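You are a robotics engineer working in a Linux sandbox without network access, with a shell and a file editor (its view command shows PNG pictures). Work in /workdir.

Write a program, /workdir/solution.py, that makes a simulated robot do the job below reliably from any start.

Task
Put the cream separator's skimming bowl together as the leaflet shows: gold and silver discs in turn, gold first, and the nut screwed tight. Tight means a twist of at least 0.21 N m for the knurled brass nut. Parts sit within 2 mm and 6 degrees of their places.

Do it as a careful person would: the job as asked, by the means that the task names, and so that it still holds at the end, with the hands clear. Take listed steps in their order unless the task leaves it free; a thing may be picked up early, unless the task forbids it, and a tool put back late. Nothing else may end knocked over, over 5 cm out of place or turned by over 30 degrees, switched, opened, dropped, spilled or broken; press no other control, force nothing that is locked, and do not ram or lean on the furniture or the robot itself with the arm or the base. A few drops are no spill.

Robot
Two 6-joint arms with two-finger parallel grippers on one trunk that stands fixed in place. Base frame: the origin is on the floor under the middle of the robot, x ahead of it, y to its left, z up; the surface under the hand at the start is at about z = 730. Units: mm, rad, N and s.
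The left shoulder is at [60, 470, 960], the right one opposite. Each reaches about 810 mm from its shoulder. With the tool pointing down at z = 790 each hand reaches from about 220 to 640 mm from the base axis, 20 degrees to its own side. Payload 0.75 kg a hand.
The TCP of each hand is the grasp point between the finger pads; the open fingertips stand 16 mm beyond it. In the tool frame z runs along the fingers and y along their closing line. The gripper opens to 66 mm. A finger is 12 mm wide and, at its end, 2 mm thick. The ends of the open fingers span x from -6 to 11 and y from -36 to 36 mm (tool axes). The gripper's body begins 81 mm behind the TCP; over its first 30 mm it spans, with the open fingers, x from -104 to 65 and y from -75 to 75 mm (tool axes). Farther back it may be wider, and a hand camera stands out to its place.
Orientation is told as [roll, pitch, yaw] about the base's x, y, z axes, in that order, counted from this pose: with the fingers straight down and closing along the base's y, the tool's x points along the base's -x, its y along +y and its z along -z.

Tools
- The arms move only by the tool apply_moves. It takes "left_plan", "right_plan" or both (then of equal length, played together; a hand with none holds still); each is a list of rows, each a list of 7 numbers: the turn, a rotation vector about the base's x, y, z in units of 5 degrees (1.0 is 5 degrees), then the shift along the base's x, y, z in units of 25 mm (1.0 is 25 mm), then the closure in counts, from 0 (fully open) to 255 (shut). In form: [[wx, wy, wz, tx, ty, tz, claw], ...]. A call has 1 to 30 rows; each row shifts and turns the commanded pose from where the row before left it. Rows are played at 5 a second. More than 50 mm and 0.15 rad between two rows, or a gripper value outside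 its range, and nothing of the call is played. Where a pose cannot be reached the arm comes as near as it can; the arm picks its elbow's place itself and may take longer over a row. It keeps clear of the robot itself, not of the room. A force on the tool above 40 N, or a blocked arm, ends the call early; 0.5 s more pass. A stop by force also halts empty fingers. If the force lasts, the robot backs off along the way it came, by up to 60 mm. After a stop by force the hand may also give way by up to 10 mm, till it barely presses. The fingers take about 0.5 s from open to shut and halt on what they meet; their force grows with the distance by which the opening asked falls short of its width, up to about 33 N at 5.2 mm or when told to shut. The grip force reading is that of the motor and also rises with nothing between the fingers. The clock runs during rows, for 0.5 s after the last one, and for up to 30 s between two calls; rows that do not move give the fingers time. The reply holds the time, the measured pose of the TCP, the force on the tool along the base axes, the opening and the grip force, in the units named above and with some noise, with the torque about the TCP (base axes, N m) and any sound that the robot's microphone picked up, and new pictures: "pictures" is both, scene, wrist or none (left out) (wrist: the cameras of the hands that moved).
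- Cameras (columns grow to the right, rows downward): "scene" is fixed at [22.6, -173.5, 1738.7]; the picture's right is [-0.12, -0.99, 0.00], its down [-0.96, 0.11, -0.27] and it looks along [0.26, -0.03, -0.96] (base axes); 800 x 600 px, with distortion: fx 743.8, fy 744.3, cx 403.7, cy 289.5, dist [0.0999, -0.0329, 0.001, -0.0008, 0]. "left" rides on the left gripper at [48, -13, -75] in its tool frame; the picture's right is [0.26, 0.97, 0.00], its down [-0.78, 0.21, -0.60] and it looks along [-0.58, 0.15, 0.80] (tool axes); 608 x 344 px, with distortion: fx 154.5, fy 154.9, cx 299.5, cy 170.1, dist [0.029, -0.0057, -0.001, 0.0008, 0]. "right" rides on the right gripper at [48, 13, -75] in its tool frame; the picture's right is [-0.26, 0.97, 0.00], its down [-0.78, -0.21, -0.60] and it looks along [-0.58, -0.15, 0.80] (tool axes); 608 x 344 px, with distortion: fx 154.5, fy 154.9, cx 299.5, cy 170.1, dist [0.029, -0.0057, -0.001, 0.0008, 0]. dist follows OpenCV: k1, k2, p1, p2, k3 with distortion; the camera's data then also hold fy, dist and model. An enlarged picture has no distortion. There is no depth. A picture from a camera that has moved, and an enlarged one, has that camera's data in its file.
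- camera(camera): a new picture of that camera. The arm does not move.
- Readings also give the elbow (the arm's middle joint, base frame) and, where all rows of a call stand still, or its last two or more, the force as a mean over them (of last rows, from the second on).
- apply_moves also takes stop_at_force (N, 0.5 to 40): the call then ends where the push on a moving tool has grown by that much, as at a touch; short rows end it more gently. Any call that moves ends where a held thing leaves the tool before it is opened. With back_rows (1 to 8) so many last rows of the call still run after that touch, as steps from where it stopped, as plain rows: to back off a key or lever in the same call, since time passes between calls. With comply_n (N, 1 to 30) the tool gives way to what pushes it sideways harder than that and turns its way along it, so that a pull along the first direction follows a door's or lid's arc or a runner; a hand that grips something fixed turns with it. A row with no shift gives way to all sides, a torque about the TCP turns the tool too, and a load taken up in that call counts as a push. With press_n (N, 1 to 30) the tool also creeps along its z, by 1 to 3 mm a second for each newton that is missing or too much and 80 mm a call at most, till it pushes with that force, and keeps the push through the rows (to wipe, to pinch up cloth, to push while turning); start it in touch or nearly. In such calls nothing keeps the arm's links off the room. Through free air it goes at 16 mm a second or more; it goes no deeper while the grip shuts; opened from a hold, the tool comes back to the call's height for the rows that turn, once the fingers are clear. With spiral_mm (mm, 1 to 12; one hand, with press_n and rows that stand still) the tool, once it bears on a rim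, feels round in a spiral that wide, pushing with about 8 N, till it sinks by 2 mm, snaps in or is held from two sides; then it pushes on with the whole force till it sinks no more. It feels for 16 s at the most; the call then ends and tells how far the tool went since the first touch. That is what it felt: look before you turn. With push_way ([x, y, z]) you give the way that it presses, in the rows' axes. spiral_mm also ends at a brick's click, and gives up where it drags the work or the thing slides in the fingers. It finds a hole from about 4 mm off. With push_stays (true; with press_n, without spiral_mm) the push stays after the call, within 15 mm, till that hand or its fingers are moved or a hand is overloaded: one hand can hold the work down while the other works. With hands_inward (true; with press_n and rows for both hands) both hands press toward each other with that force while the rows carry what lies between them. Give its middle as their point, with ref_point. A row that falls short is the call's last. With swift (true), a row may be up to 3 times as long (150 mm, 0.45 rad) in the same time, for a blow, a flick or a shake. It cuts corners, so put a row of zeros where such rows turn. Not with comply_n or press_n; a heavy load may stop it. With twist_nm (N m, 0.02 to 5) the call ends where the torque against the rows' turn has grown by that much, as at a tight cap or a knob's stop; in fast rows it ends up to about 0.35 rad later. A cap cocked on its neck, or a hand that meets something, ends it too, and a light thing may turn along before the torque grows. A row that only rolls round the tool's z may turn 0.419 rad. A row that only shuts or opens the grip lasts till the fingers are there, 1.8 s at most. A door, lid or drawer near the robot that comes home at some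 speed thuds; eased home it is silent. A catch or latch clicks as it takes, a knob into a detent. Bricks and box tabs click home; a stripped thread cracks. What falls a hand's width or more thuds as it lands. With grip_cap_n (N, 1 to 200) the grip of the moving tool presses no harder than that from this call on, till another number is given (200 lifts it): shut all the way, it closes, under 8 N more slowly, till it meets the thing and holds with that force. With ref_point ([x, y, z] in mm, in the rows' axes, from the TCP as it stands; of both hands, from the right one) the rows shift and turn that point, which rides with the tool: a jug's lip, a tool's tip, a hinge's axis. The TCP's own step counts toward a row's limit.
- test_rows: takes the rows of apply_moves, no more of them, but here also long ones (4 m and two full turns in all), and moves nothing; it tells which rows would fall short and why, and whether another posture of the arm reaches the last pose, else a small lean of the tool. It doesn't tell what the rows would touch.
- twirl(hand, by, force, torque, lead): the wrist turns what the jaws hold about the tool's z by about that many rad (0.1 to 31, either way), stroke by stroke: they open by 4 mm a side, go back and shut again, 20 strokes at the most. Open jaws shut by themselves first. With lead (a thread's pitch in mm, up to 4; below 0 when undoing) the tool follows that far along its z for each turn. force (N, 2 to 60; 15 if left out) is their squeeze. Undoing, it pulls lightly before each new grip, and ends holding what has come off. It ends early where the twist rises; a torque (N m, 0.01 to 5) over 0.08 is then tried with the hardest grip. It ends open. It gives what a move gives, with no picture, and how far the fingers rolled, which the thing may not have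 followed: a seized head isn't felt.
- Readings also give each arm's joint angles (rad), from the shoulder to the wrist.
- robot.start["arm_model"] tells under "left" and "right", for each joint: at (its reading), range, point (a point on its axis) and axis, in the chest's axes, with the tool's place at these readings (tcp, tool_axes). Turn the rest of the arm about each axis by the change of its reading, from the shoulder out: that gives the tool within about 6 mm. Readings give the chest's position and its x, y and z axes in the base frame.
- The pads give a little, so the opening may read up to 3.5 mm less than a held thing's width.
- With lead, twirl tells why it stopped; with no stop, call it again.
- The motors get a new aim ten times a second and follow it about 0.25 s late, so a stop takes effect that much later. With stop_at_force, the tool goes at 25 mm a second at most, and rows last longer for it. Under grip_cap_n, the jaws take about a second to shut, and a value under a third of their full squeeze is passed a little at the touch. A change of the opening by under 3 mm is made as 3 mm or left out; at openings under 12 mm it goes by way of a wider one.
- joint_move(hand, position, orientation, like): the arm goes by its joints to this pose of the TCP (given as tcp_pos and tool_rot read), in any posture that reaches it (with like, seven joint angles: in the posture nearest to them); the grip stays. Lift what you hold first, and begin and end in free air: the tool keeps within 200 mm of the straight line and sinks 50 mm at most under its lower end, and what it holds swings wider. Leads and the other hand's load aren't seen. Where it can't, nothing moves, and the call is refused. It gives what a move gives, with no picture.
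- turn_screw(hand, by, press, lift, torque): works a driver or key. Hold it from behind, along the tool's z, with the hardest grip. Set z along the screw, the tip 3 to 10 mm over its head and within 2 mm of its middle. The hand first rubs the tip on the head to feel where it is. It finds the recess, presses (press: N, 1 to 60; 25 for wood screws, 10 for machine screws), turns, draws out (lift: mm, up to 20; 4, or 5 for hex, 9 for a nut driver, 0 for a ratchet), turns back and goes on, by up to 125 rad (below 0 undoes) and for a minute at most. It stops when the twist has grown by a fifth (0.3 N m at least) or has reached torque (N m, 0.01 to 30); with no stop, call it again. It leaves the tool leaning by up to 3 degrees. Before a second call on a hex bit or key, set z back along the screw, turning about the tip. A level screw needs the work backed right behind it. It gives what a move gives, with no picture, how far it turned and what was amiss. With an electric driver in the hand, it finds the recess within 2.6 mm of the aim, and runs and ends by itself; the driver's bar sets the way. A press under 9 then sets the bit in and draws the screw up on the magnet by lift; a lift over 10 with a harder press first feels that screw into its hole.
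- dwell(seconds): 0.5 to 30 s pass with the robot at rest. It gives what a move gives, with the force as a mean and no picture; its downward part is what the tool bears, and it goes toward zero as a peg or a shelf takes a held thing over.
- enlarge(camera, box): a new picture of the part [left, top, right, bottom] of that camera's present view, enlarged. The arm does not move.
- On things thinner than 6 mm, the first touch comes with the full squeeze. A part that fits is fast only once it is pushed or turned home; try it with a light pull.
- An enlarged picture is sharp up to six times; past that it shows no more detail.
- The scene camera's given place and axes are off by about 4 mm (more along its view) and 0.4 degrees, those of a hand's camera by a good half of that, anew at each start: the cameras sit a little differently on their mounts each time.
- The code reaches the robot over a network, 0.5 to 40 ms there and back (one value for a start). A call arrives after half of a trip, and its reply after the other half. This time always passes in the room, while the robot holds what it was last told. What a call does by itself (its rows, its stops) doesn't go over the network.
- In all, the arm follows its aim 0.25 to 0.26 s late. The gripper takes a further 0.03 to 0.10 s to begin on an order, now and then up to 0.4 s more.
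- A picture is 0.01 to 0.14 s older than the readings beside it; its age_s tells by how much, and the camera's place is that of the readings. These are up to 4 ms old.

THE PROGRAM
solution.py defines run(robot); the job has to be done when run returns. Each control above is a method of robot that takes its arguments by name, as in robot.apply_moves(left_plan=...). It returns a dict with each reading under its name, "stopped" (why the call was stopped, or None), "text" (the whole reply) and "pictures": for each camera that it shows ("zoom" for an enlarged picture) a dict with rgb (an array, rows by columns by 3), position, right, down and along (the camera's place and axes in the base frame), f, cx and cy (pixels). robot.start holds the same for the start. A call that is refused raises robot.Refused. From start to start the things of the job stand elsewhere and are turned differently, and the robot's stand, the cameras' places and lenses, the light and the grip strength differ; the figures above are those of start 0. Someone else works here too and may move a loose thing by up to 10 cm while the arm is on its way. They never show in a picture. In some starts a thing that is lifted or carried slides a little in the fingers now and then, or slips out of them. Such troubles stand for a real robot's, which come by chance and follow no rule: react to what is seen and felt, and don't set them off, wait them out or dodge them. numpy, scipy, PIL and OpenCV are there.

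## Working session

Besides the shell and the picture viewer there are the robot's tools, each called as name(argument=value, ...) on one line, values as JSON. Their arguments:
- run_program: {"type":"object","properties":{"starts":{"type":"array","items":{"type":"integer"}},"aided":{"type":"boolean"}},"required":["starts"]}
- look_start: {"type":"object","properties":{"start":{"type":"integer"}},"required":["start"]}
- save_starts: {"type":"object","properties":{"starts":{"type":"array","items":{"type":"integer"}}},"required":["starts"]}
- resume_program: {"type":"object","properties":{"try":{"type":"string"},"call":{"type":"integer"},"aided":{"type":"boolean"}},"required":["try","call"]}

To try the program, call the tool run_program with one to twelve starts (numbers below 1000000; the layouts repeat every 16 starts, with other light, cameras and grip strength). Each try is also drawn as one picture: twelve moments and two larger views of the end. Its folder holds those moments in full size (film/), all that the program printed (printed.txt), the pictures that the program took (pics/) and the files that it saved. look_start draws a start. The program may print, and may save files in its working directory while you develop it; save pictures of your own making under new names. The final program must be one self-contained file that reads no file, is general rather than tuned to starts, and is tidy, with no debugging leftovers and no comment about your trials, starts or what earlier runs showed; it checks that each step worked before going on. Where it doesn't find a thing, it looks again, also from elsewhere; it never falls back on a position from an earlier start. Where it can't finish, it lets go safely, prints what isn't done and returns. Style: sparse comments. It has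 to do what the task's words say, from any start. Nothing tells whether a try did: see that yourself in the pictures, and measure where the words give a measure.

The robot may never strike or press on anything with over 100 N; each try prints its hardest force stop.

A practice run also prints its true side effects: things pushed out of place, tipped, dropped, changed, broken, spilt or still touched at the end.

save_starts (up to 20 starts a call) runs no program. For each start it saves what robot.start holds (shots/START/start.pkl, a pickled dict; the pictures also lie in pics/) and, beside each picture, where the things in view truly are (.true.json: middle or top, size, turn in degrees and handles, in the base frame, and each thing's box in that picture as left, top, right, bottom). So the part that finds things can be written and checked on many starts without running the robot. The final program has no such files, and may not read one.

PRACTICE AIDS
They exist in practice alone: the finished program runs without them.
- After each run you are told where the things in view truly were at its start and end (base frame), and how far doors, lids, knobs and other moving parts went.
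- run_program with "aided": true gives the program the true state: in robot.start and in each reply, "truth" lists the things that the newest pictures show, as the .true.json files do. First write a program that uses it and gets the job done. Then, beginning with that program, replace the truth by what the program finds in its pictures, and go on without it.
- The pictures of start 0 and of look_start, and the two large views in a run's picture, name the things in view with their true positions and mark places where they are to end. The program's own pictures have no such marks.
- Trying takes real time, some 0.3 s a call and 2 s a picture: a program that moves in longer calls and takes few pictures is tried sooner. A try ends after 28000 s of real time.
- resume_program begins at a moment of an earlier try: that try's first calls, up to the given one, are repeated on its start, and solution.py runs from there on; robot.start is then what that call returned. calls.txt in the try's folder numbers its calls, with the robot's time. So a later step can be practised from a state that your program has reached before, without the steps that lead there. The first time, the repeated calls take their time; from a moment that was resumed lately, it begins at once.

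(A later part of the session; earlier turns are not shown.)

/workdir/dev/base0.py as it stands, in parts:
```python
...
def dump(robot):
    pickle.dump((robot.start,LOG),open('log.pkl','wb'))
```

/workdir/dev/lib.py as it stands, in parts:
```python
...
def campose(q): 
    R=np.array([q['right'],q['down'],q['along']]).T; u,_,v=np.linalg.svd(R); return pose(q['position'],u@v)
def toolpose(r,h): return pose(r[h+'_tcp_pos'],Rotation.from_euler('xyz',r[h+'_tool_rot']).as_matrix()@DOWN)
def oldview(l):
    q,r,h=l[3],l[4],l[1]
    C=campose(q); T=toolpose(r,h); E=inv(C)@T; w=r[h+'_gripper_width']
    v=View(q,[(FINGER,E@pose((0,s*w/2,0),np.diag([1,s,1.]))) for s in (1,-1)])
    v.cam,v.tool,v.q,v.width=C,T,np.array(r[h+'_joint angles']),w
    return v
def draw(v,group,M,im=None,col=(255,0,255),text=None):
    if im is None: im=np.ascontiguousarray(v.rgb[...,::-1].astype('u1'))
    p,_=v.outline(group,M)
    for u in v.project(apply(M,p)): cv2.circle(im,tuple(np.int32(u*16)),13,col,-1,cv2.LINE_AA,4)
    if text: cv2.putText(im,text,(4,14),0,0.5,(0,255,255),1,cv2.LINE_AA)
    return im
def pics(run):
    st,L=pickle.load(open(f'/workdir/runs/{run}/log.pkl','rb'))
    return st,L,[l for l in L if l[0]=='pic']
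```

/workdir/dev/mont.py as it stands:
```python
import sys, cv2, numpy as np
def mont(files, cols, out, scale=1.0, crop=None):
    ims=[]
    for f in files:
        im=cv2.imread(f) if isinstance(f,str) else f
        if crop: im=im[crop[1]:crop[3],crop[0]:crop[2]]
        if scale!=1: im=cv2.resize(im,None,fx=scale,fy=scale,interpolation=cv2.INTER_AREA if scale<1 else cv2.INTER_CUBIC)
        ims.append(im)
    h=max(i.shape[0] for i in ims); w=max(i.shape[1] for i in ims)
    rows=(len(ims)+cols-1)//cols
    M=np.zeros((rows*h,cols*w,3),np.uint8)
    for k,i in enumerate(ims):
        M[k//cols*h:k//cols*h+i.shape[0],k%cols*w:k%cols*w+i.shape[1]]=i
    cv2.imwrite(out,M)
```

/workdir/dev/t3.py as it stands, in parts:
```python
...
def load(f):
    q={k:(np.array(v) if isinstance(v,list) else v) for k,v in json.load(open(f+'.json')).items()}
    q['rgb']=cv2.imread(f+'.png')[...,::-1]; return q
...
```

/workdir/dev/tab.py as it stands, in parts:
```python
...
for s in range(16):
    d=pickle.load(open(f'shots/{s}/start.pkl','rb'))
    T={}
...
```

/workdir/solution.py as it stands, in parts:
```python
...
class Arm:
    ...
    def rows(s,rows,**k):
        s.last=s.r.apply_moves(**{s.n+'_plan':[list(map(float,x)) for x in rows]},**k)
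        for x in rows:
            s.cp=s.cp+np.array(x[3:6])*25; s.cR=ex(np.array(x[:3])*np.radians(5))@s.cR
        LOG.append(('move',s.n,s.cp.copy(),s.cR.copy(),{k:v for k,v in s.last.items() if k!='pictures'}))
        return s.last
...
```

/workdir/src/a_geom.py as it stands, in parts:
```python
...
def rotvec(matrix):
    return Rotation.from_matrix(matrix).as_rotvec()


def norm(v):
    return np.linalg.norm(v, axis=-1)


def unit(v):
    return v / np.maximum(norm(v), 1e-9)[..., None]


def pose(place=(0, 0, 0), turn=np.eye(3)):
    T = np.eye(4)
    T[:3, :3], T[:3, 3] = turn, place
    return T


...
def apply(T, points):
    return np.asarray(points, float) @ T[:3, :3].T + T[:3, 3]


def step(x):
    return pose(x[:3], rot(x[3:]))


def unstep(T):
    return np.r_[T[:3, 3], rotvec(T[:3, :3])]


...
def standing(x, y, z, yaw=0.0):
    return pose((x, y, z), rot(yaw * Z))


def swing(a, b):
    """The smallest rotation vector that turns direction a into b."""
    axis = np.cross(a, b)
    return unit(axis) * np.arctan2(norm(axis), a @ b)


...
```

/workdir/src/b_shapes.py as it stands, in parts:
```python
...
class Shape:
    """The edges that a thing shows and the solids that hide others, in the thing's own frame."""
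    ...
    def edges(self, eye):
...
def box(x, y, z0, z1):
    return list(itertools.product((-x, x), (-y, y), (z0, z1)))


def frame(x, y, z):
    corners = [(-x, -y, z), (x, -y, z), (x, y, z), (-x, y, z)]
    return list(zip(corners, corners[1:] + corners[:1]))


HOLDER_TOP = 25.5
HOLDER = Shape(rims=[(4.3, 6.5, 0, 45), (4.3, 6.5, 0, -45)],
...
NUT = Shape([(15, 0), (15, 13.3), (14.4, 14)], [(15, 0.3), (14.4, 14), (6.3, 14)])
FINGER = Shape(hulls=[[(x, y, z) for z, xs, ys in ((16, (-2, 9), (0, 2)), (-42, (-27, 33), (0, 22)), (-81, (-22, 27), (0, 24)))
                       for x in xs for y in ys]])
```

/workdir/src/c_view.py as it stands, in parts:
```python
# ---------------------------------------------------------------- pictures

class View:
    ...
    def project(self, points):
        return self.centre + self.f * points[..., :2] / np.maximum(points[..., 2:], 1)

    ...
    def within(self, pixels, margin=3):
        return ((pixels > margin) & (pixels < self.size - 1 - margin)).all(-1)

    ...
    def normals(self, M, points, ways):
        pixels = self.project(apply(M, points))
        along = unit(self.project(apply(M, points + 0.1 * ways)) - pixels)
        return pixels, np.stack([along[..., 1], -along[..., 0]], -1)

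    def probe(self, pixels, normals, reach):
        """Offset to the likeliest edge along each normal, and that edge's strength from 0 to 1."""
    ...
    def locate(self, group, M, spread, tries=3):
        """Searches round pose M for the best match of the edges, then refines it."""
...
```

View /workdir/dev/m0.png

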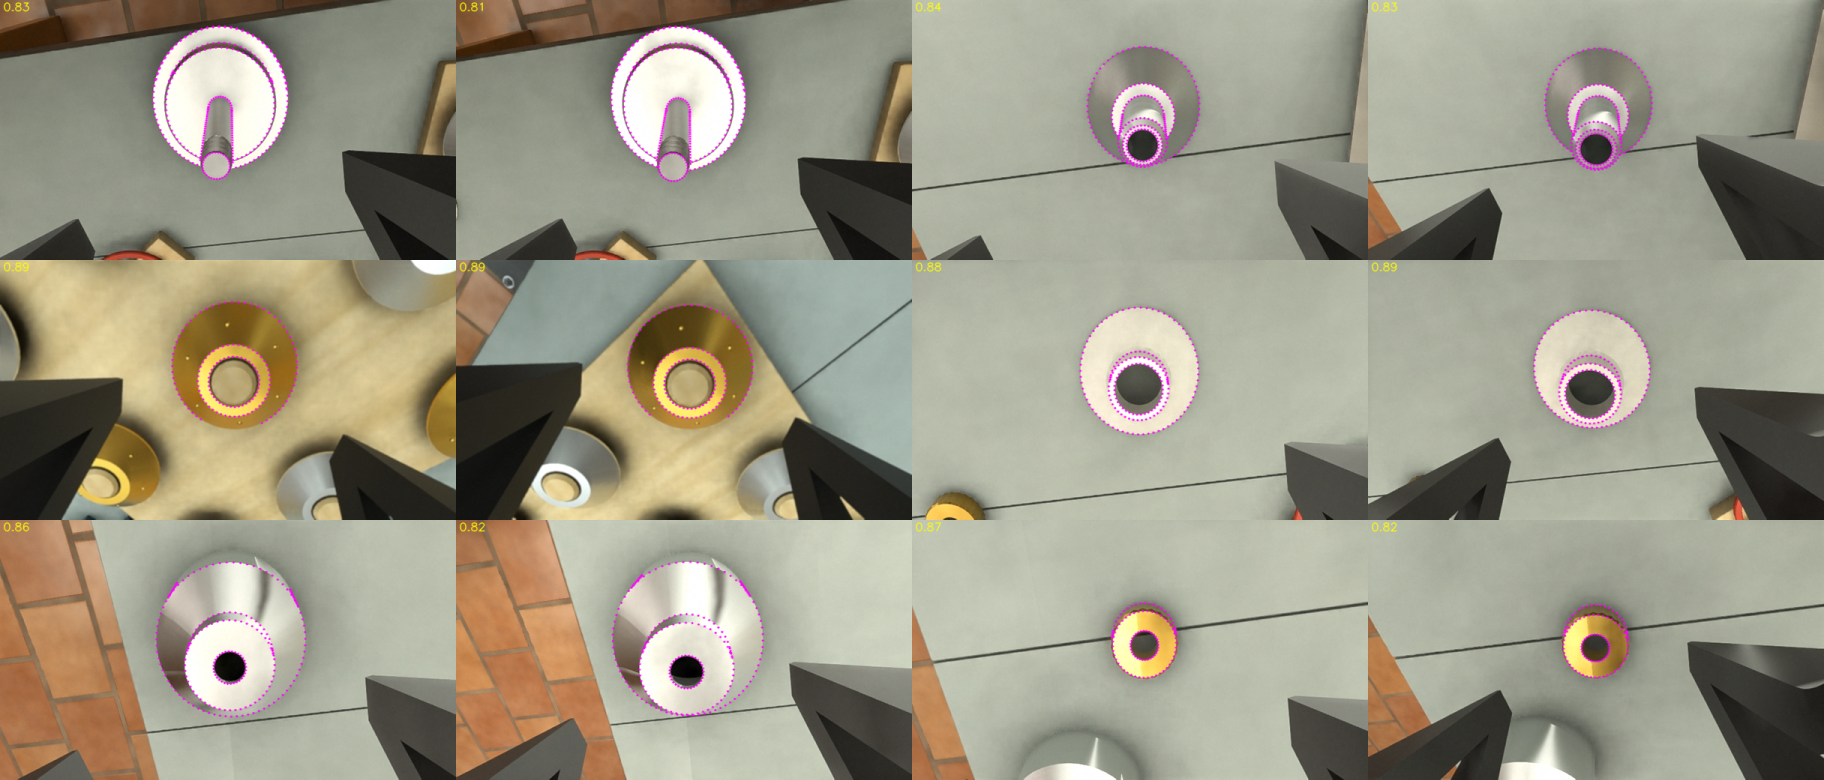

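```bash
cd /workdir; python3 - <<'E'
import re
s=open('src/b_shapes.py').read()
i=s.index('HOLDER_TOP ='); j=s.index('FINGER =')
s=s[:i]+'''HOLDER_TOP = 25.0
HOLDER = Shape(rims=[(4.3, 7, 0, 44.3), (4.3, 7, 0, -44.3)],
               bars=frame(31.8, 31.8, HOLDER_TOP) + frame(32, 32, 0) + frame(12, 12, HOLDER_TOP) + frame(11.8, 54.1, 4.7),
               hulls=[box(31.8, 31.8, 0, HOLDER_TOP), box(11.8, 54.1, 0, 4.7)])
FOOT = Shape([(35, 12), (35, 15), (28.5, 15), (28.5, 21.5), (27.4, 23), (5.8, 23), (5.8, 97.5), (4.9, 99)],
             [(35, 12), (35, 15), (28.5, 15), (27.4, 23), (5.8, 23), (4.9, 99)])
RING = Shape(rims=[(34, 2), (29.8, 2)])
TUBE = Shape([(28, 0), (28, 1), (15, 14), (9.9, 14), (9.9, 51.5), (8, 55)],
             [(28, 0.5), (15, 14), (9.9, 14), (9.9, 51.5), (8, 55), (6.3, 55)])
DISC = Shape([(28, 0), (28, 1.5), (15, 14.3)], [(28, 0.9), (15, 14.3), (10.35, 14.3)])
CONE = Shape([(28, 0), (28, 1.2), (13, 14.2), (13, 26.2)], [(28, 0.6), (13, 14.2), (13, 26.2), (10.35, 26.2)])
HOOD = Shape([(33.5, 0), (33.5, 38.2), (18, 54.1), (18, 67)], [(33.5, 38.2), (18, 54.1), (18, 67), (6.35, 67)])
NUT = Shape([(15, 0), (15, 13.5), (14.7, 14)], [(15, 0.3), (14.7, 14), (6.45, 14)])
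'''+s[j:]
open('src/b_shapes.py','w').write(s)
E
cat > src/d_kin.py <<'E'
# ---------------------------------------------------------------- arms

class Chain:
    """An arm's six joints, from the model that the robot gives at the start."""
    MASSES = np.array([0.8, 0.8, 0.35, 0.4, 0.7])

    def __init__(self, start, side):
        model, used = start['arm_model'][side], [0, 1, 3, 4, 5, 6]
        chest = pose(start['chest position'], np.array(start['chest axes']).T)
        self.used, self.at = used, np.array(model['at'])[used]
        self.range = np.array(model['range'])[used]
        self.points = apply(chest, np.array(model['point'])[used])
        self.axes = unit(np.array(model['axis'])[used]) @ chest[:3, :3].T
        self.tool = chest @ pose(model['tcp'], rot(rotvec(np.array(model['tool_axes']).T)))
        self.shoulder = self.points[1]

    def walk(self, q):
        """The tool's pose and the joints' points and axes at these angles."""
        T, points, axes = np.eye(4), [], []
        for point, axis, angle in zip(self.points, self.axes, q - self.at):
            points.append(apply(T, point))
            axes.append(T[:3, :3] @ axis)
            R = rot(axis * angle)
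            T = T @ pose(point - R @ point, R)
        return T @ self.tool, np.array(points), np.array(axes)

    def jacobian(self, q):
        T, points, axes = self.walk(q)
        return T, np.c_[np.cross(axes, T[:3, 3] - points), axes].T

    def loads(self, q):
        """The torque of the links' weight on each joint, N m."""
        T, p, axes = self.walk(q)
        middles = np.array([0.35 * p[1] + 0.65 * p[2], 0.65 * p[2] + 0.35 * p[4], 0.15 * p[2] + 0.85 * p[4],
                            0.55 * p[4] + 0.45 * p[5], apply(T, (-10, 0, -100))])
        return np.array([np.cross(middles[max(j - 1, 0):] - p[j], -Z) @ axes[j] @ self.MASSES[max(j - 1, 0):]
                         for j in range(6)]) * 9.81e-3

    def solve(self, goal, q):
        """Joint angles for a pose, starting from q, and by how much they miss it (mm)."""
        q, lever = q.copy(), np.array([1, 1, 1, 200, 200, 200])
        for _ in range(40):
            T, J = self.jacobian(q)
            miss = np.r_[goal[:3, 3] - T[:3, 3], rotvec(goal[:3, :3] @ T[:3, :3].T)] * lever
            if norm(miss) < 0.02:
                break
            J = J * lever[:, None]
            change = np.linalg.solve(J.T @ J + 20 * np.eye(6), J.T @ miss)
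            q = np.clip(q + change / max(1, np.abs(change).max() / 0.3), *self.range.T)
        return q, norm(miss)


E
cat > dev/t7.py <<'E'
from lib import *
Hd=pickle.load(open('dev/hold.pkl','rb')); A=pickle.load(open('dev/parts.pkl','rb'))
D={}
for run in Hd:
    st,L,P=pics(run); ch=Chain(st,'right'); g=[(HOLDER,np.eye(4))]
    W=np.median([unstep(h[0]@h[3]) for h in Hd[run] if h[5]>0.6],0); O=[]
    for k,h in enumerate(Hd[run]):
        v=oldview(P[2*k+2])
        f=max([v.locate(g,M,[3,3,3,.02,.02,.02]) for M in (h[3],inv(v.cam)@step(W))],key=lambda f:f.match)
        if f.match>0.6: O.append(('right','holder',None,v.cam,v.tool,v.q,f.M,f.info,f.match))
    D[run]=O+A[run]
    l=[l for l in L if l[0]=='move' and l[1]=='right']
    print('fk err',np.abs([unstep(inv(toolpose(x[4],'right'))@ch.walk(np.array(x[4]['right_joint angles'])[ch.used])[0])[:3] for x in l]).max(0))
pickle.dump(D,open('dev/obs.pkl','wb'))
E
python3 dev/t7.py
cat > dev/t8.py <<'E'
from lib import *
D=pickle.load(open('dev/obs.pkl','rb'))
for run in D:
  st,L,P=pics(run)
  for side in ('right',):
    ch=Chain(st,side); O=[o for o in D[run] if o[0]==side]
    def cam(x,o):
        q=o[5][ch.used]; tq=ch.loads(q)
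        d=x[:6]+x[6:12]*tq
        return ch.walk(q+d)[0]@inv(ch.walk(q)[0])@o[3]@step(x[12:18])
    def raw(x,o):
        T=standing(x[18],x[19],730,x[20]) if o[2] is None else o[2]
        return unstep(inv(o[6])@inv(cam(x,o))@T)
    def res(x):
        r=[]
        for o in O:
            e=raw(x,o)
            if o[2] is not None:
                W=cam(x,o)@o[6]; e=np.r_[W[:3,3]-o[2][:3,3],swing(Z,W[:3,2])]
            r.append(e/[.5,.5,.7,.008,.008,.005])
        return np.r_[np.concatenate(r),x[:6]/.05,x[6:12]/.02,x[12:15]/2,x[15:18]/.005]
    x0=np.zeros(21); x0[18:20]=(O[0][3]@O[0][6])[:2,3]
    r=least_squares(res,x0,loss='soft_l1',x_scale=np.r_[[.01]*12,1,1,1,.01,.01,.01,1,1,.01]); x=r.x
    print(run,'off',x[:6]/DEG,'comp',x[6:12]/DEG,'he',x[12:15],x[15:18]/DEG,'H',x[18:20],x[20]/DEG,'loads',ch.loads(O[0][5][ch.used]))
    R=r.fun[:6*len(O)].reshape(-1,6)*[.5,.5,.7,.008/DEG,.008/DEG,.005/DEG]
    print('rms',np.sqrt((R**2).mean(0)))
    if run[-1]=='4':
        for o,e in zip(O,R): print(o[1][:8],e)
E
python3 dev/t8.py
```

```text
fk err [0.61 0.61 0.89]
fk err [0.82 0.85 0.66]
fk err [0.6  0.71 0.71]
005_start0 off [ 0.12 -0.4   0.   -0.72 -0.04 -6.71] comp [-0.    0.04 -0.05  0.5   0.12  0.  ] he [ 2.81  0.16 -2.37] [ 0.08 -0.22 -0.24] H [ 405.71 -161.11] -0.20943344421797472 loads [ 0.    9.52  4.52  0.04  0.04 -0.  ]
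rms [0.26 0.67 1.24 0.28 0.5  0.05]
005_start4 off [-1.17  0.06 -0.54  2.96  1.35  2.6 ] comp [-0.   -0.04  0.02  0.22  0.07 -0.01] he [-1.65 -2.34 -3.88] [-0.05 -0.03  0.04] H [ 405.51 -159.31] -0.26615620527668765 loads [ 0.   10.6   4.72  0.05  0.05 -0.  ]
rms [0.47 0.61 1.2  0.52 0.86 0.1 ]
holder [-0.02 -0.12 -0.17  0.2  -1.43 -0.2 ]
holder [ 0.26  0.   -0.06  0.27 -1.18 -0.12]
holder [ 0.32 -0.91  0.41 -0.11 -2.56 -0.  ]
holder [ 0.06 -1.06 -1.12 -0.03 -0.17  0.05]
holder [ 0.15 -0.85  0.39 -0.05 -2.23  0.05]
holder [ 0.    0.39  0.58 -0.01 -0.45  0.17]
holder [ 1.17 -0.01 -0.63 -0.94 -0.33  0.12]
holder [ 0.21  0.16 -0.39  0.23 -1.03 -0.12]
holder [ 0.22 -0.05 -0.81  0.08 -0.02  0.03]
holder [-0.16  0.63  0.66  0.   -0.38  0.18]
holder [ 0.42 -0.11 -1.19 -0.87 -0.13 -0.08]
holder [ 0.34 -0.07 -0.6   0.28 -0.82 -0.19]
holder [-0.01 -0.34 -0.42  0.27 -0.54 -0.03]
holder [-0.07  0.53  0.52  0.   -0.4   0.16]
holder [ 0.38 -0.15 -0.68  0.18 -0.31 -0.  ]
holder [-0.46  0.84  1.19 -0.09 -0.09  0.13]
holder [-1.01  0.24  0.99 -0.13  0.12 -0.07]
holder [-0.7  -0.02  1.12  1.16  0.01  0.19]
holder [-0.43  0.59  0.37 -0.25 -0.11 -0.08]
holder [-0.55 -0.    0.04 -0.95 -0.67 -0.23]
holder [ 0.13 -0.06  0.49  0.79  0.75  0.01]
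holder [-1.16 -0.08  0.66 -0.4   0.18  0.  ]
feed tub [-0.03 -0.34  2.04 -0.27 -0.71  0.  ]
feed tub [-0.19 -0.21  2.24 -0.31 -0.73  0.  ]
white to [ 0.36  1.7   0.42 -0.12 -0.74  0.  ]
white to [-0.17  1.69  0.75 -0.09 -0.78  0.  ]
bowl hoo [-0.42  0.39 -0.41 -0.27 -0.8   0.  ]
bowl hoo [-0.12  0.29 -0.16 -0.29 -0.91  0.  ]
knurled  [-0.68 -0.3  -4.41  1.53  0.07 -0.  ]
knurled  [-0.61 -0.66 -2.32  0.42  0.04 -0.  ]
red seal [ 0.21  0.31  0.36  0.74  1.15 -0.  ]
red seal [ 0.09  0.41  0.32  0.26  0.27 -0.  ]
005_start9 off [ 0.2   1.27 -1.03 -1.19  1.79  1.47] comp [-0.   -0.05 -0.01 -0.51 -0.13  0.06] he [0.   1.1  2.49] [-0.15  0.18  0.16] H [ 403.65 -159.04] -0.3847577761991911 loads [ 0.    9.71  4.56  0.05  0.04 -0.  ]
rms [0.56 0.91 1.07 0.34 0.5  0.05]
```

```bash
cd /workdir; cat > dev/t9.py <<'E'
from lib import *
def jaws(x,w):
    x1,x2,t,xa,ya,xc,yc,y0,z2=x; bars=[]
    for s in (1,-1):
        f=lambda a,b,c:(a,s*(w/2+y0+b),c)
        bars+=[(f(x1,0,16),f(x2,0,z2)),(f(x1,t,16),f(xa,ya,-12)),(f(x2,0,z2),f(xc,yc,-22))]
    S=Shape(bars=bars)
    P=[];W=[]
    for a,b in bars:
        a,b=np.array(a),np.array(b); n=8 if norm(a-b)<15 else 20
        P.append(a+np.linspace(.12,.88 if n==8 else 1,n)[:,None]*(b-a)); W.append(np.tile(unit(b-a),(n,1)))
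    S.points,S.ways=np.vstack(P),np.vstack(W); return S
G={}
for run in ('005_start0','005_start4','005_start9','007_start7'):
    st,L,P=pics(run)
    for l in P:
        if l[1]=='scene': continue
        if l[2] in('fingers','w') or l[2].endswith('close'):
            if l[4][l[1]+'_gripper_width']<30: continue
            v=oldview(l); v.blinds=[]; k=(run,l[1])
            if l[2].endswith('close') and len(G.get(k,[]))>=6: continue
            G.setdefault(k,[]).append(v)
for s in range(16):
    d=pickle.load(open(f'shots/{s}/start.pkl','rb'))
    for h in ('left','right'):
        q=dict(d['pictures'][h]); K=np.array([[q['f'],0,q['cx']],[0,q['fy'],q['cy']],[0,0,1]]); K2=np.array([[300,0,300],[0,300,200],[0,0,1.]])
        m=cv2.initUndistortRectifyMap(K,q['dist'],None,K2,(600,340),cv2.CV_32FC1)
        q.update(rgb=cv2.remap(q['rgb'],*m,cv2.INTER_CUBIC),f=300,cx=300,cy=200)
        v=oldview((0,h,0,q,d)); v.blinds=[]; G[(s,h)]=[v]
x=np.array([8.5,-1.5,1.5,17,11,-14,0.5,0,16]); K=list(G); Ms={}
for k in K:
    v=G[k][0]; M=inv(v.cam)@v.tool; Ms[k]=[M,v.locate([(jaws(x,v.width),np.eye(4))],M,[2.5,2.5,2.5,.004,.004,.004]).M]
for rd,reach in enumerate((10,8,6,4,3,3,2.5)):
    T=[]
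    for k in K:
        for v in G[k]:
            S=jaws(x,v.width); u,n=v.normals(Ms[k][1],S.points,S.ways); o,s=v.probe(u,n,reach); s=s*v.within(u)
            T.append((K.index(k),v,u+n*o[:,None],n,s/(1+(o/reach*2)**2)))
    def res(y):
        xx=y[:9]; r=[]; c={}
        for i,v,tg,n,s in T:
            if v.width not in c: c[v.width]=jaws(xx,v.width).points
            M=Ms[K[i]][0]@step(y[9+6*i:15+6*i])
            r.append(((v.project(apply(M,c[v.width]))-tg)*n).sum(1)*np.sqrt(s)/2)
        return np.r_[np.concatenate(r),(y[9:].reshape(-1,6)/[2,2,2,.004,.004,.004]).ravel(),(xx-[8.5,-1.5,1.5,17,11,-14,0.5,0,16])/[5,5,1,5,5,5,1,1,.5]]
    y0=np.r_[x,np.concatenate([unstep(inv(Ms[k][0])@Ms[k][1]) for k in K])]
    r=least_squares(res,y0,x_scale='jac',max_nfev=4); x=r.x[:9]
    for i,k in enumerate(K): Ms[k][1]=Ms[k][0]@step(r.x[9+6*i:15+6*i])
    print(x,np.sqrt(np.mean(r.fun**2)).round(2))
E=r.x[9:].reshape(-1,6)
for k,e in list(zip(K,E))[:7]: print(k,e[:3],e[3:]/DEG,'cam shift',inv(Ms[k][1])[:3,3]-inv(Ms[k][0])[:3,3])
print('sd',E[7:,:3].std(0),'mean L',E[7::2,:3].mean(0),'R',E[8::2,:3].mean(0))
mont([draw(v,[(jaws(x,v.width),np.eye(4))],Ms[k][1]) for k,v in [(K[0],G[K[0]][-1]),(K[1],G[K[1]][0]),(K[2],G[K[2]][-3]),(K[6],G[K[6]][0]),(K[9],G[K[9]][0]),(K[12],G[K[12]][0])]],3,'dev/m0.png')
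E
time python3 dev/t9.py
```

```text
[  8.3   -1.06   0.98  14.66  14.55 -10.26   0.13  -0.05  16.14] 0.83
[  8.12  -1.46   2.45  14.76  12.44 -11.4    1.35  -0.13  16.01] 0.61
[  8.2   -1.41   2.88  14.5   13.23 -13.06   2.56  -0.21  16.01] 0.39
[  8.29  -1.36   2.91  14.18  14.25 -14.18   3.32  -0.25  16.  ] 0.27
[  8.33  -1.34   2.82  14.1   14.49 -14.56   3.55  -0.26  16.05] 0.22
[  8.36  -1.34   2.68  14.09  14.46 -14.69   3.63  -0.25  16.07] 0.21
[  8.41  -1.33   2.46  14.09  14.46 -14.78   3.67  -0.24  16.09] 0.19
('005_start0', 'right') [ 0.13 -1.29  2.95] [-0.24  0.02 -0.  ] cam shift [-0.1   1.62 -2.87]
('005_start0', 'left') [ 3.3   1.57 -0.16] [-0.24 -0.05  0.5 ] cam shift [-3.48 -1.64  0.07]
('005_start4', 'right') [-4.    0.22  2.9 ] [-0.07 -0.29 -0.24] cam shift [ 3.55  0.09 -3.14]
('005_start4', 'left') [-1.9  -0.52 -0.95] [-0.02 -0.09  0.04] cam shift [1.78 0.51 0.88]
('005_start9', 'right') [ 1.89  0.3  -3.68] [ 0.18  0.23 -0.21] cam shift [-1.65 -0.35  3.83]
('005_start9', 'left') [ 1.47 -2.97 -0.59] [-0.06  0.11  0.1 ] cam shift [-1.35  2.96  0.67]
('007_start7', 'right') [-0.94 -1.65 -0.71] [-0.09 -0.01  0.08] cam shift [0.95 1.7  0.72]
sd [1.79 1.35 2.22] mean L [ 0.21 -0.36  0.17] R [-0.24 -1.14  0.89]
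real	0m32.389s
user	0m37.811s
sys	0m0.727s
```

View /workdir/dev/m0.png

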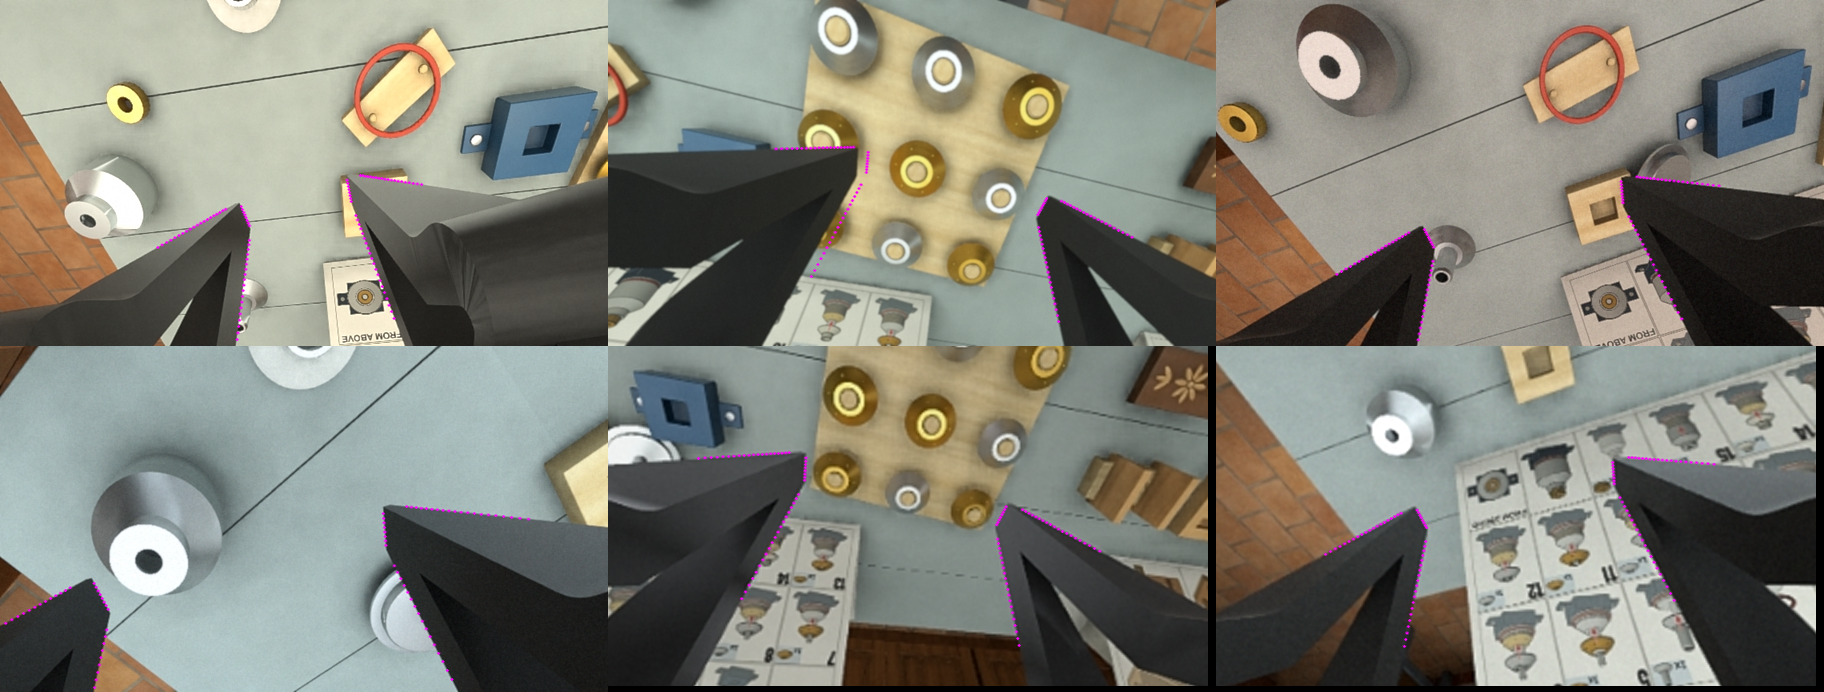

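```bash
cd /workdir
cat > dev/t10.py <<'E'
from lib import *
for run in ('005_start0','005_start4','005_start9'):
  st,L,P=pics(run)
  for side in ('right','left'):
    ch=Chain(st,side); prev=None; rows=[]
    for l in L:
        if l[0]!='move' or l[1]!=side: continue
        q=np.array(l[4][side+'_joint angles'])[ch.used]
        qm,_=ch.solve(toolpose(l[4],side),q); qc,m=ch.solve(pose(l[2],l[3]),q)
        if prev is not None and m<0.1: rows.append((qm-prev,qc-qm,ch.loads(q)))
        prev=qm
    d,e,t=map(np.array,zip(*rows))
    print(run,side,' | '.join('%.1f±%.1f %.1f±%.1f'%tuple(1000*np.array([e[d[:,j]>.01,j].mean(),e[d[:,j]>.01,j].std(),e[d[:,j]<-.01,j].mean(),e[d[:,j]<-.01,j].std()])) for j in range(6)))
st,L,P=pics('004_start0'); ch=Chain(st,'right'); q0=None
for l in [l for l in L if l[0]=='move'][2:27]:
    q=np.array(l[4]['right_joint angles'])[ch.used]
    qm,_=ch.solve(toolpose(l[4],'right'),q); qc,m=ch.solve(pose(l[2],l[3]),q)
    if q0 is None:q0=qc
    print(' | '.join('%5.1f %5.1f'%(1000*(qc-q0)[j],1000*(qm-q0)[j]) for j in (0,1,2,4,5)))
E
python3 dev/t10.py 2>/dev/null
cat > dev/t11.py <<'E'
from lib import *
ims=[]
for s in (0,5,6,7,10,12,14,15):
    d=pickle.load(open(f'shots/{s}/start.pkl','rb')); q=d['pictures']['scene']
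    K=np.array([[q['f'],0,q['cx']],[0,q['fy'],q['cy']],[0,0,1]]); C=inv(campose(q))
    im=q['rgb'].astype(int); m=((im[...,2]-im[...,0]>40)&(im[...,2]>1.6*im[...,0])).astype('u1')
    px=np.argwhere(m)[:,::-1].astype('f4'); r=np.c_[cv2.undistortPoints(px[:,None],K,q['dist'])[:,0],np.ones(len(px))]@C[:3,:3]
    Pt=q['position']+r*((746-q['position'][2])/r[:,2:]); Pt=Pt[(norm(Pt[:,:2]-[430,-170])<130)]; H=np.median(Pt,0); print(s,H)
    if s==10: H=np.array([505,-131,0])
    if s==12: H=np.array([405,-160,0])
    o=np.ascontiguousarray(q['rgb'][...,::-1])
    W=np.array([[125,190,0],[125,-190,0],[255,-190,250],[255,190,250.]])+[H[0],H[1],730]
    u=cv2.projectPoints(apply(C,W),np.zeros(3),np.zeros(3),K,q['dist'])[0]
    cv2.polylines(o,[u.astype('i4')],True,(255,0,255),2); ims.append(o)
mont(ims,4,'dev/m0.png',0.5)
E
python3 dev/t11.py
```

```text
005_start0 right 1.1±2.4 -2.9±2.3 | 9.5±5.2 -11.7±8.4 | 0.9±5.0 -11.4±4.4 | 5.8±13.7 7.2±6.9 | 4.6±5.9 -2.4±6.0 | -1.7±6.5 -6.1±7.6
005_start0 left 6.9±3.7 11.3±0.7 | 13.9±2.4 -7.9±3.2 | -4.0±3.6 -15.4±4.8 | 8.1±0.0 -22.3±0.0 | -2.9±6.8 -13.9±2.4 | -2.4±0.0 13.3±5.6
005_start4 right -0.1±3.1 -1.6±2.6 | 16.3±7.8 -5.6±12.9 | -2.6±4.9 -15.5±5.4 | -1.3±12.4 6.7±7.0 | 4.5±7.4 -1.8±6.6 | 1.1±7.5 -1.4±7.5
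005_start4 left 8.9±3.9 7.6±0.3 | 17.6±3.5 -7.3±7.0 | -11.4±6.1 -22.1±8.7 | 4.8±0.0 -26.7±0.0 | 0.1±9.3 -8.7±8.0 | -1.5±0.0 21.1±6.3
005_start9 right 0.9±5.5 -0.8±4.2 | 14.3±7.2 -3.2±11.8 | -6.7±4.4 -16.2±3.9 | 1.0±8.7 0.1±4.1 | 3.7±6.7 -1.6±7.5 | 3.3±7.3 0.3±8.4
005_start9 left 7.4±4.8 10.4±0.8 | 12.6±2.9 -11.4±5.7 | -0.2±0.7 -15.9±8.7 | 2.2±0.0 -20.6±0.0 | -1.9±4.4 -9.4±2.1 | -5.8±0.0 15.3±8.2
  0.0   2.0 |   0.0  -5.4 |   0.0   7.5 |   0.0   1.3 |   0.0   4.8
 -2.3   2.1 |   3.3  -2.6 |  -5.3   2.4 |   2.0   2.1 |  -2.3   5.4
 -4.6   2.1 |   6.7   0.4 | -10.7   0.1 |   4.0   1.4 |  -4.6   5.5
 -7.0  -0.5 |  10.1   4.1 | -16.1  -6.1 |   6.0   3.9 |  -7.0   2.8
 -9.3  -1.9 |  13.4   6.5 | -21.5 -10.0 |   8.1   5.4 |  -9.2   1.4
-11.5  -5.5 |  16.8   9.9 | -26.9 -14.3 |  10.1   6.3 | -11.5  -2.2
-13.8  -7.4 |  20.2  11.4 | -32.4 -17.5 |  12.2   7.9 | -13.8  -4.1
-11.5  -7.9 |  16.8  12.2 | -26.9 -18.4 |  10.1   8.1 | -11.5  -4.5
 -9.2  -7.9 |  13.4  12.2 | -21.5 -18.4 |   8.1   8.1 |  -9.2  -4.5
 -7.0  -6.7 |  10.0  13.5 | -16.1 -19.8 |   6.1  10.9 |  -6.9  -3.3
 -4.6  -5.7 |   6.7  13.3 | -10.7 -12.1 |   4.1   9.2 |  -4.6  -2.8
 -2.3  -2.8 |   3.3  13.3 |  -5.3  -9.3 |   2.0   8.4 |  -2.3  -1.6
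  0.0   0.2 |   0.0  12.9 |  -0.0  -4.1 |   0.0   7.3 |   0.0   1.1
  2.5   2.0 |   3.1  13.4 |  -5.0  -5.0 |   1.9   7.7 |   2.5   2.9
  5.0   4.7 |   6.3  13.1 | -10.0  -4.5 |   3.8   6.1 |   5.0   6.2
  7.4   7.6 |   9.4  13.6 | -15.1  -6.0 |   5.7   7.1 |   7.4   9.1
  9.9   8.7 |  12.6  13.2 | -20.1 -11.7 |   7.6   6.8 |   9.9  11.4
 12.3  11.8 |  15.8  13.6 | -25.2 -18.8 |   9.5  11.4 |  12.3  14.7
 14.8  13.6 |  18.9  13.5 | -30.3 -20.5 |  11.4  10.4 |  14.8  17.5
 12.3  13.9 |  15.8  14.7 | -25.2 -21.6 |   9.5  10.3 |  12.4  17.8
  9.9  13.3 |  12.6  15.7 | -20.1 -22.9 |   7.5  12.0 |   9.9  16.6
  7.4  12.9 |   9.4  14.7 | -15.1 -18.0 |   5.7  11.0 |   7.4  16.3
  5.0  11.3 |   6.3  14.6 | -10.0 -14.6 |   3.8  11.1 |   5.0  13.0
  2.5   7.9 |   3.1  14.9 |  -5.0  -8.1 |   1.9   7.2 |   2.5   9.1
  0.0   6.6 |   0.0  14.9 |  -0.0  -4.7 |   0.0   7.4 |   0.0   8.1
0 [ 417.12 -150.91  746.  ]
5 [ 456.74 -204.25  746.  ]
6 [ 414.57 -180.74  746.  ]
7 [ 411.59 -132.87  746.  ]
10 [ 515.55 -130.63  746.  ]
12 [ 400.13 -151.73  746.  ]
14 [ 472.45 -203.73  746.  ]
15 [ 456.66 -208.87  746.  ]
```

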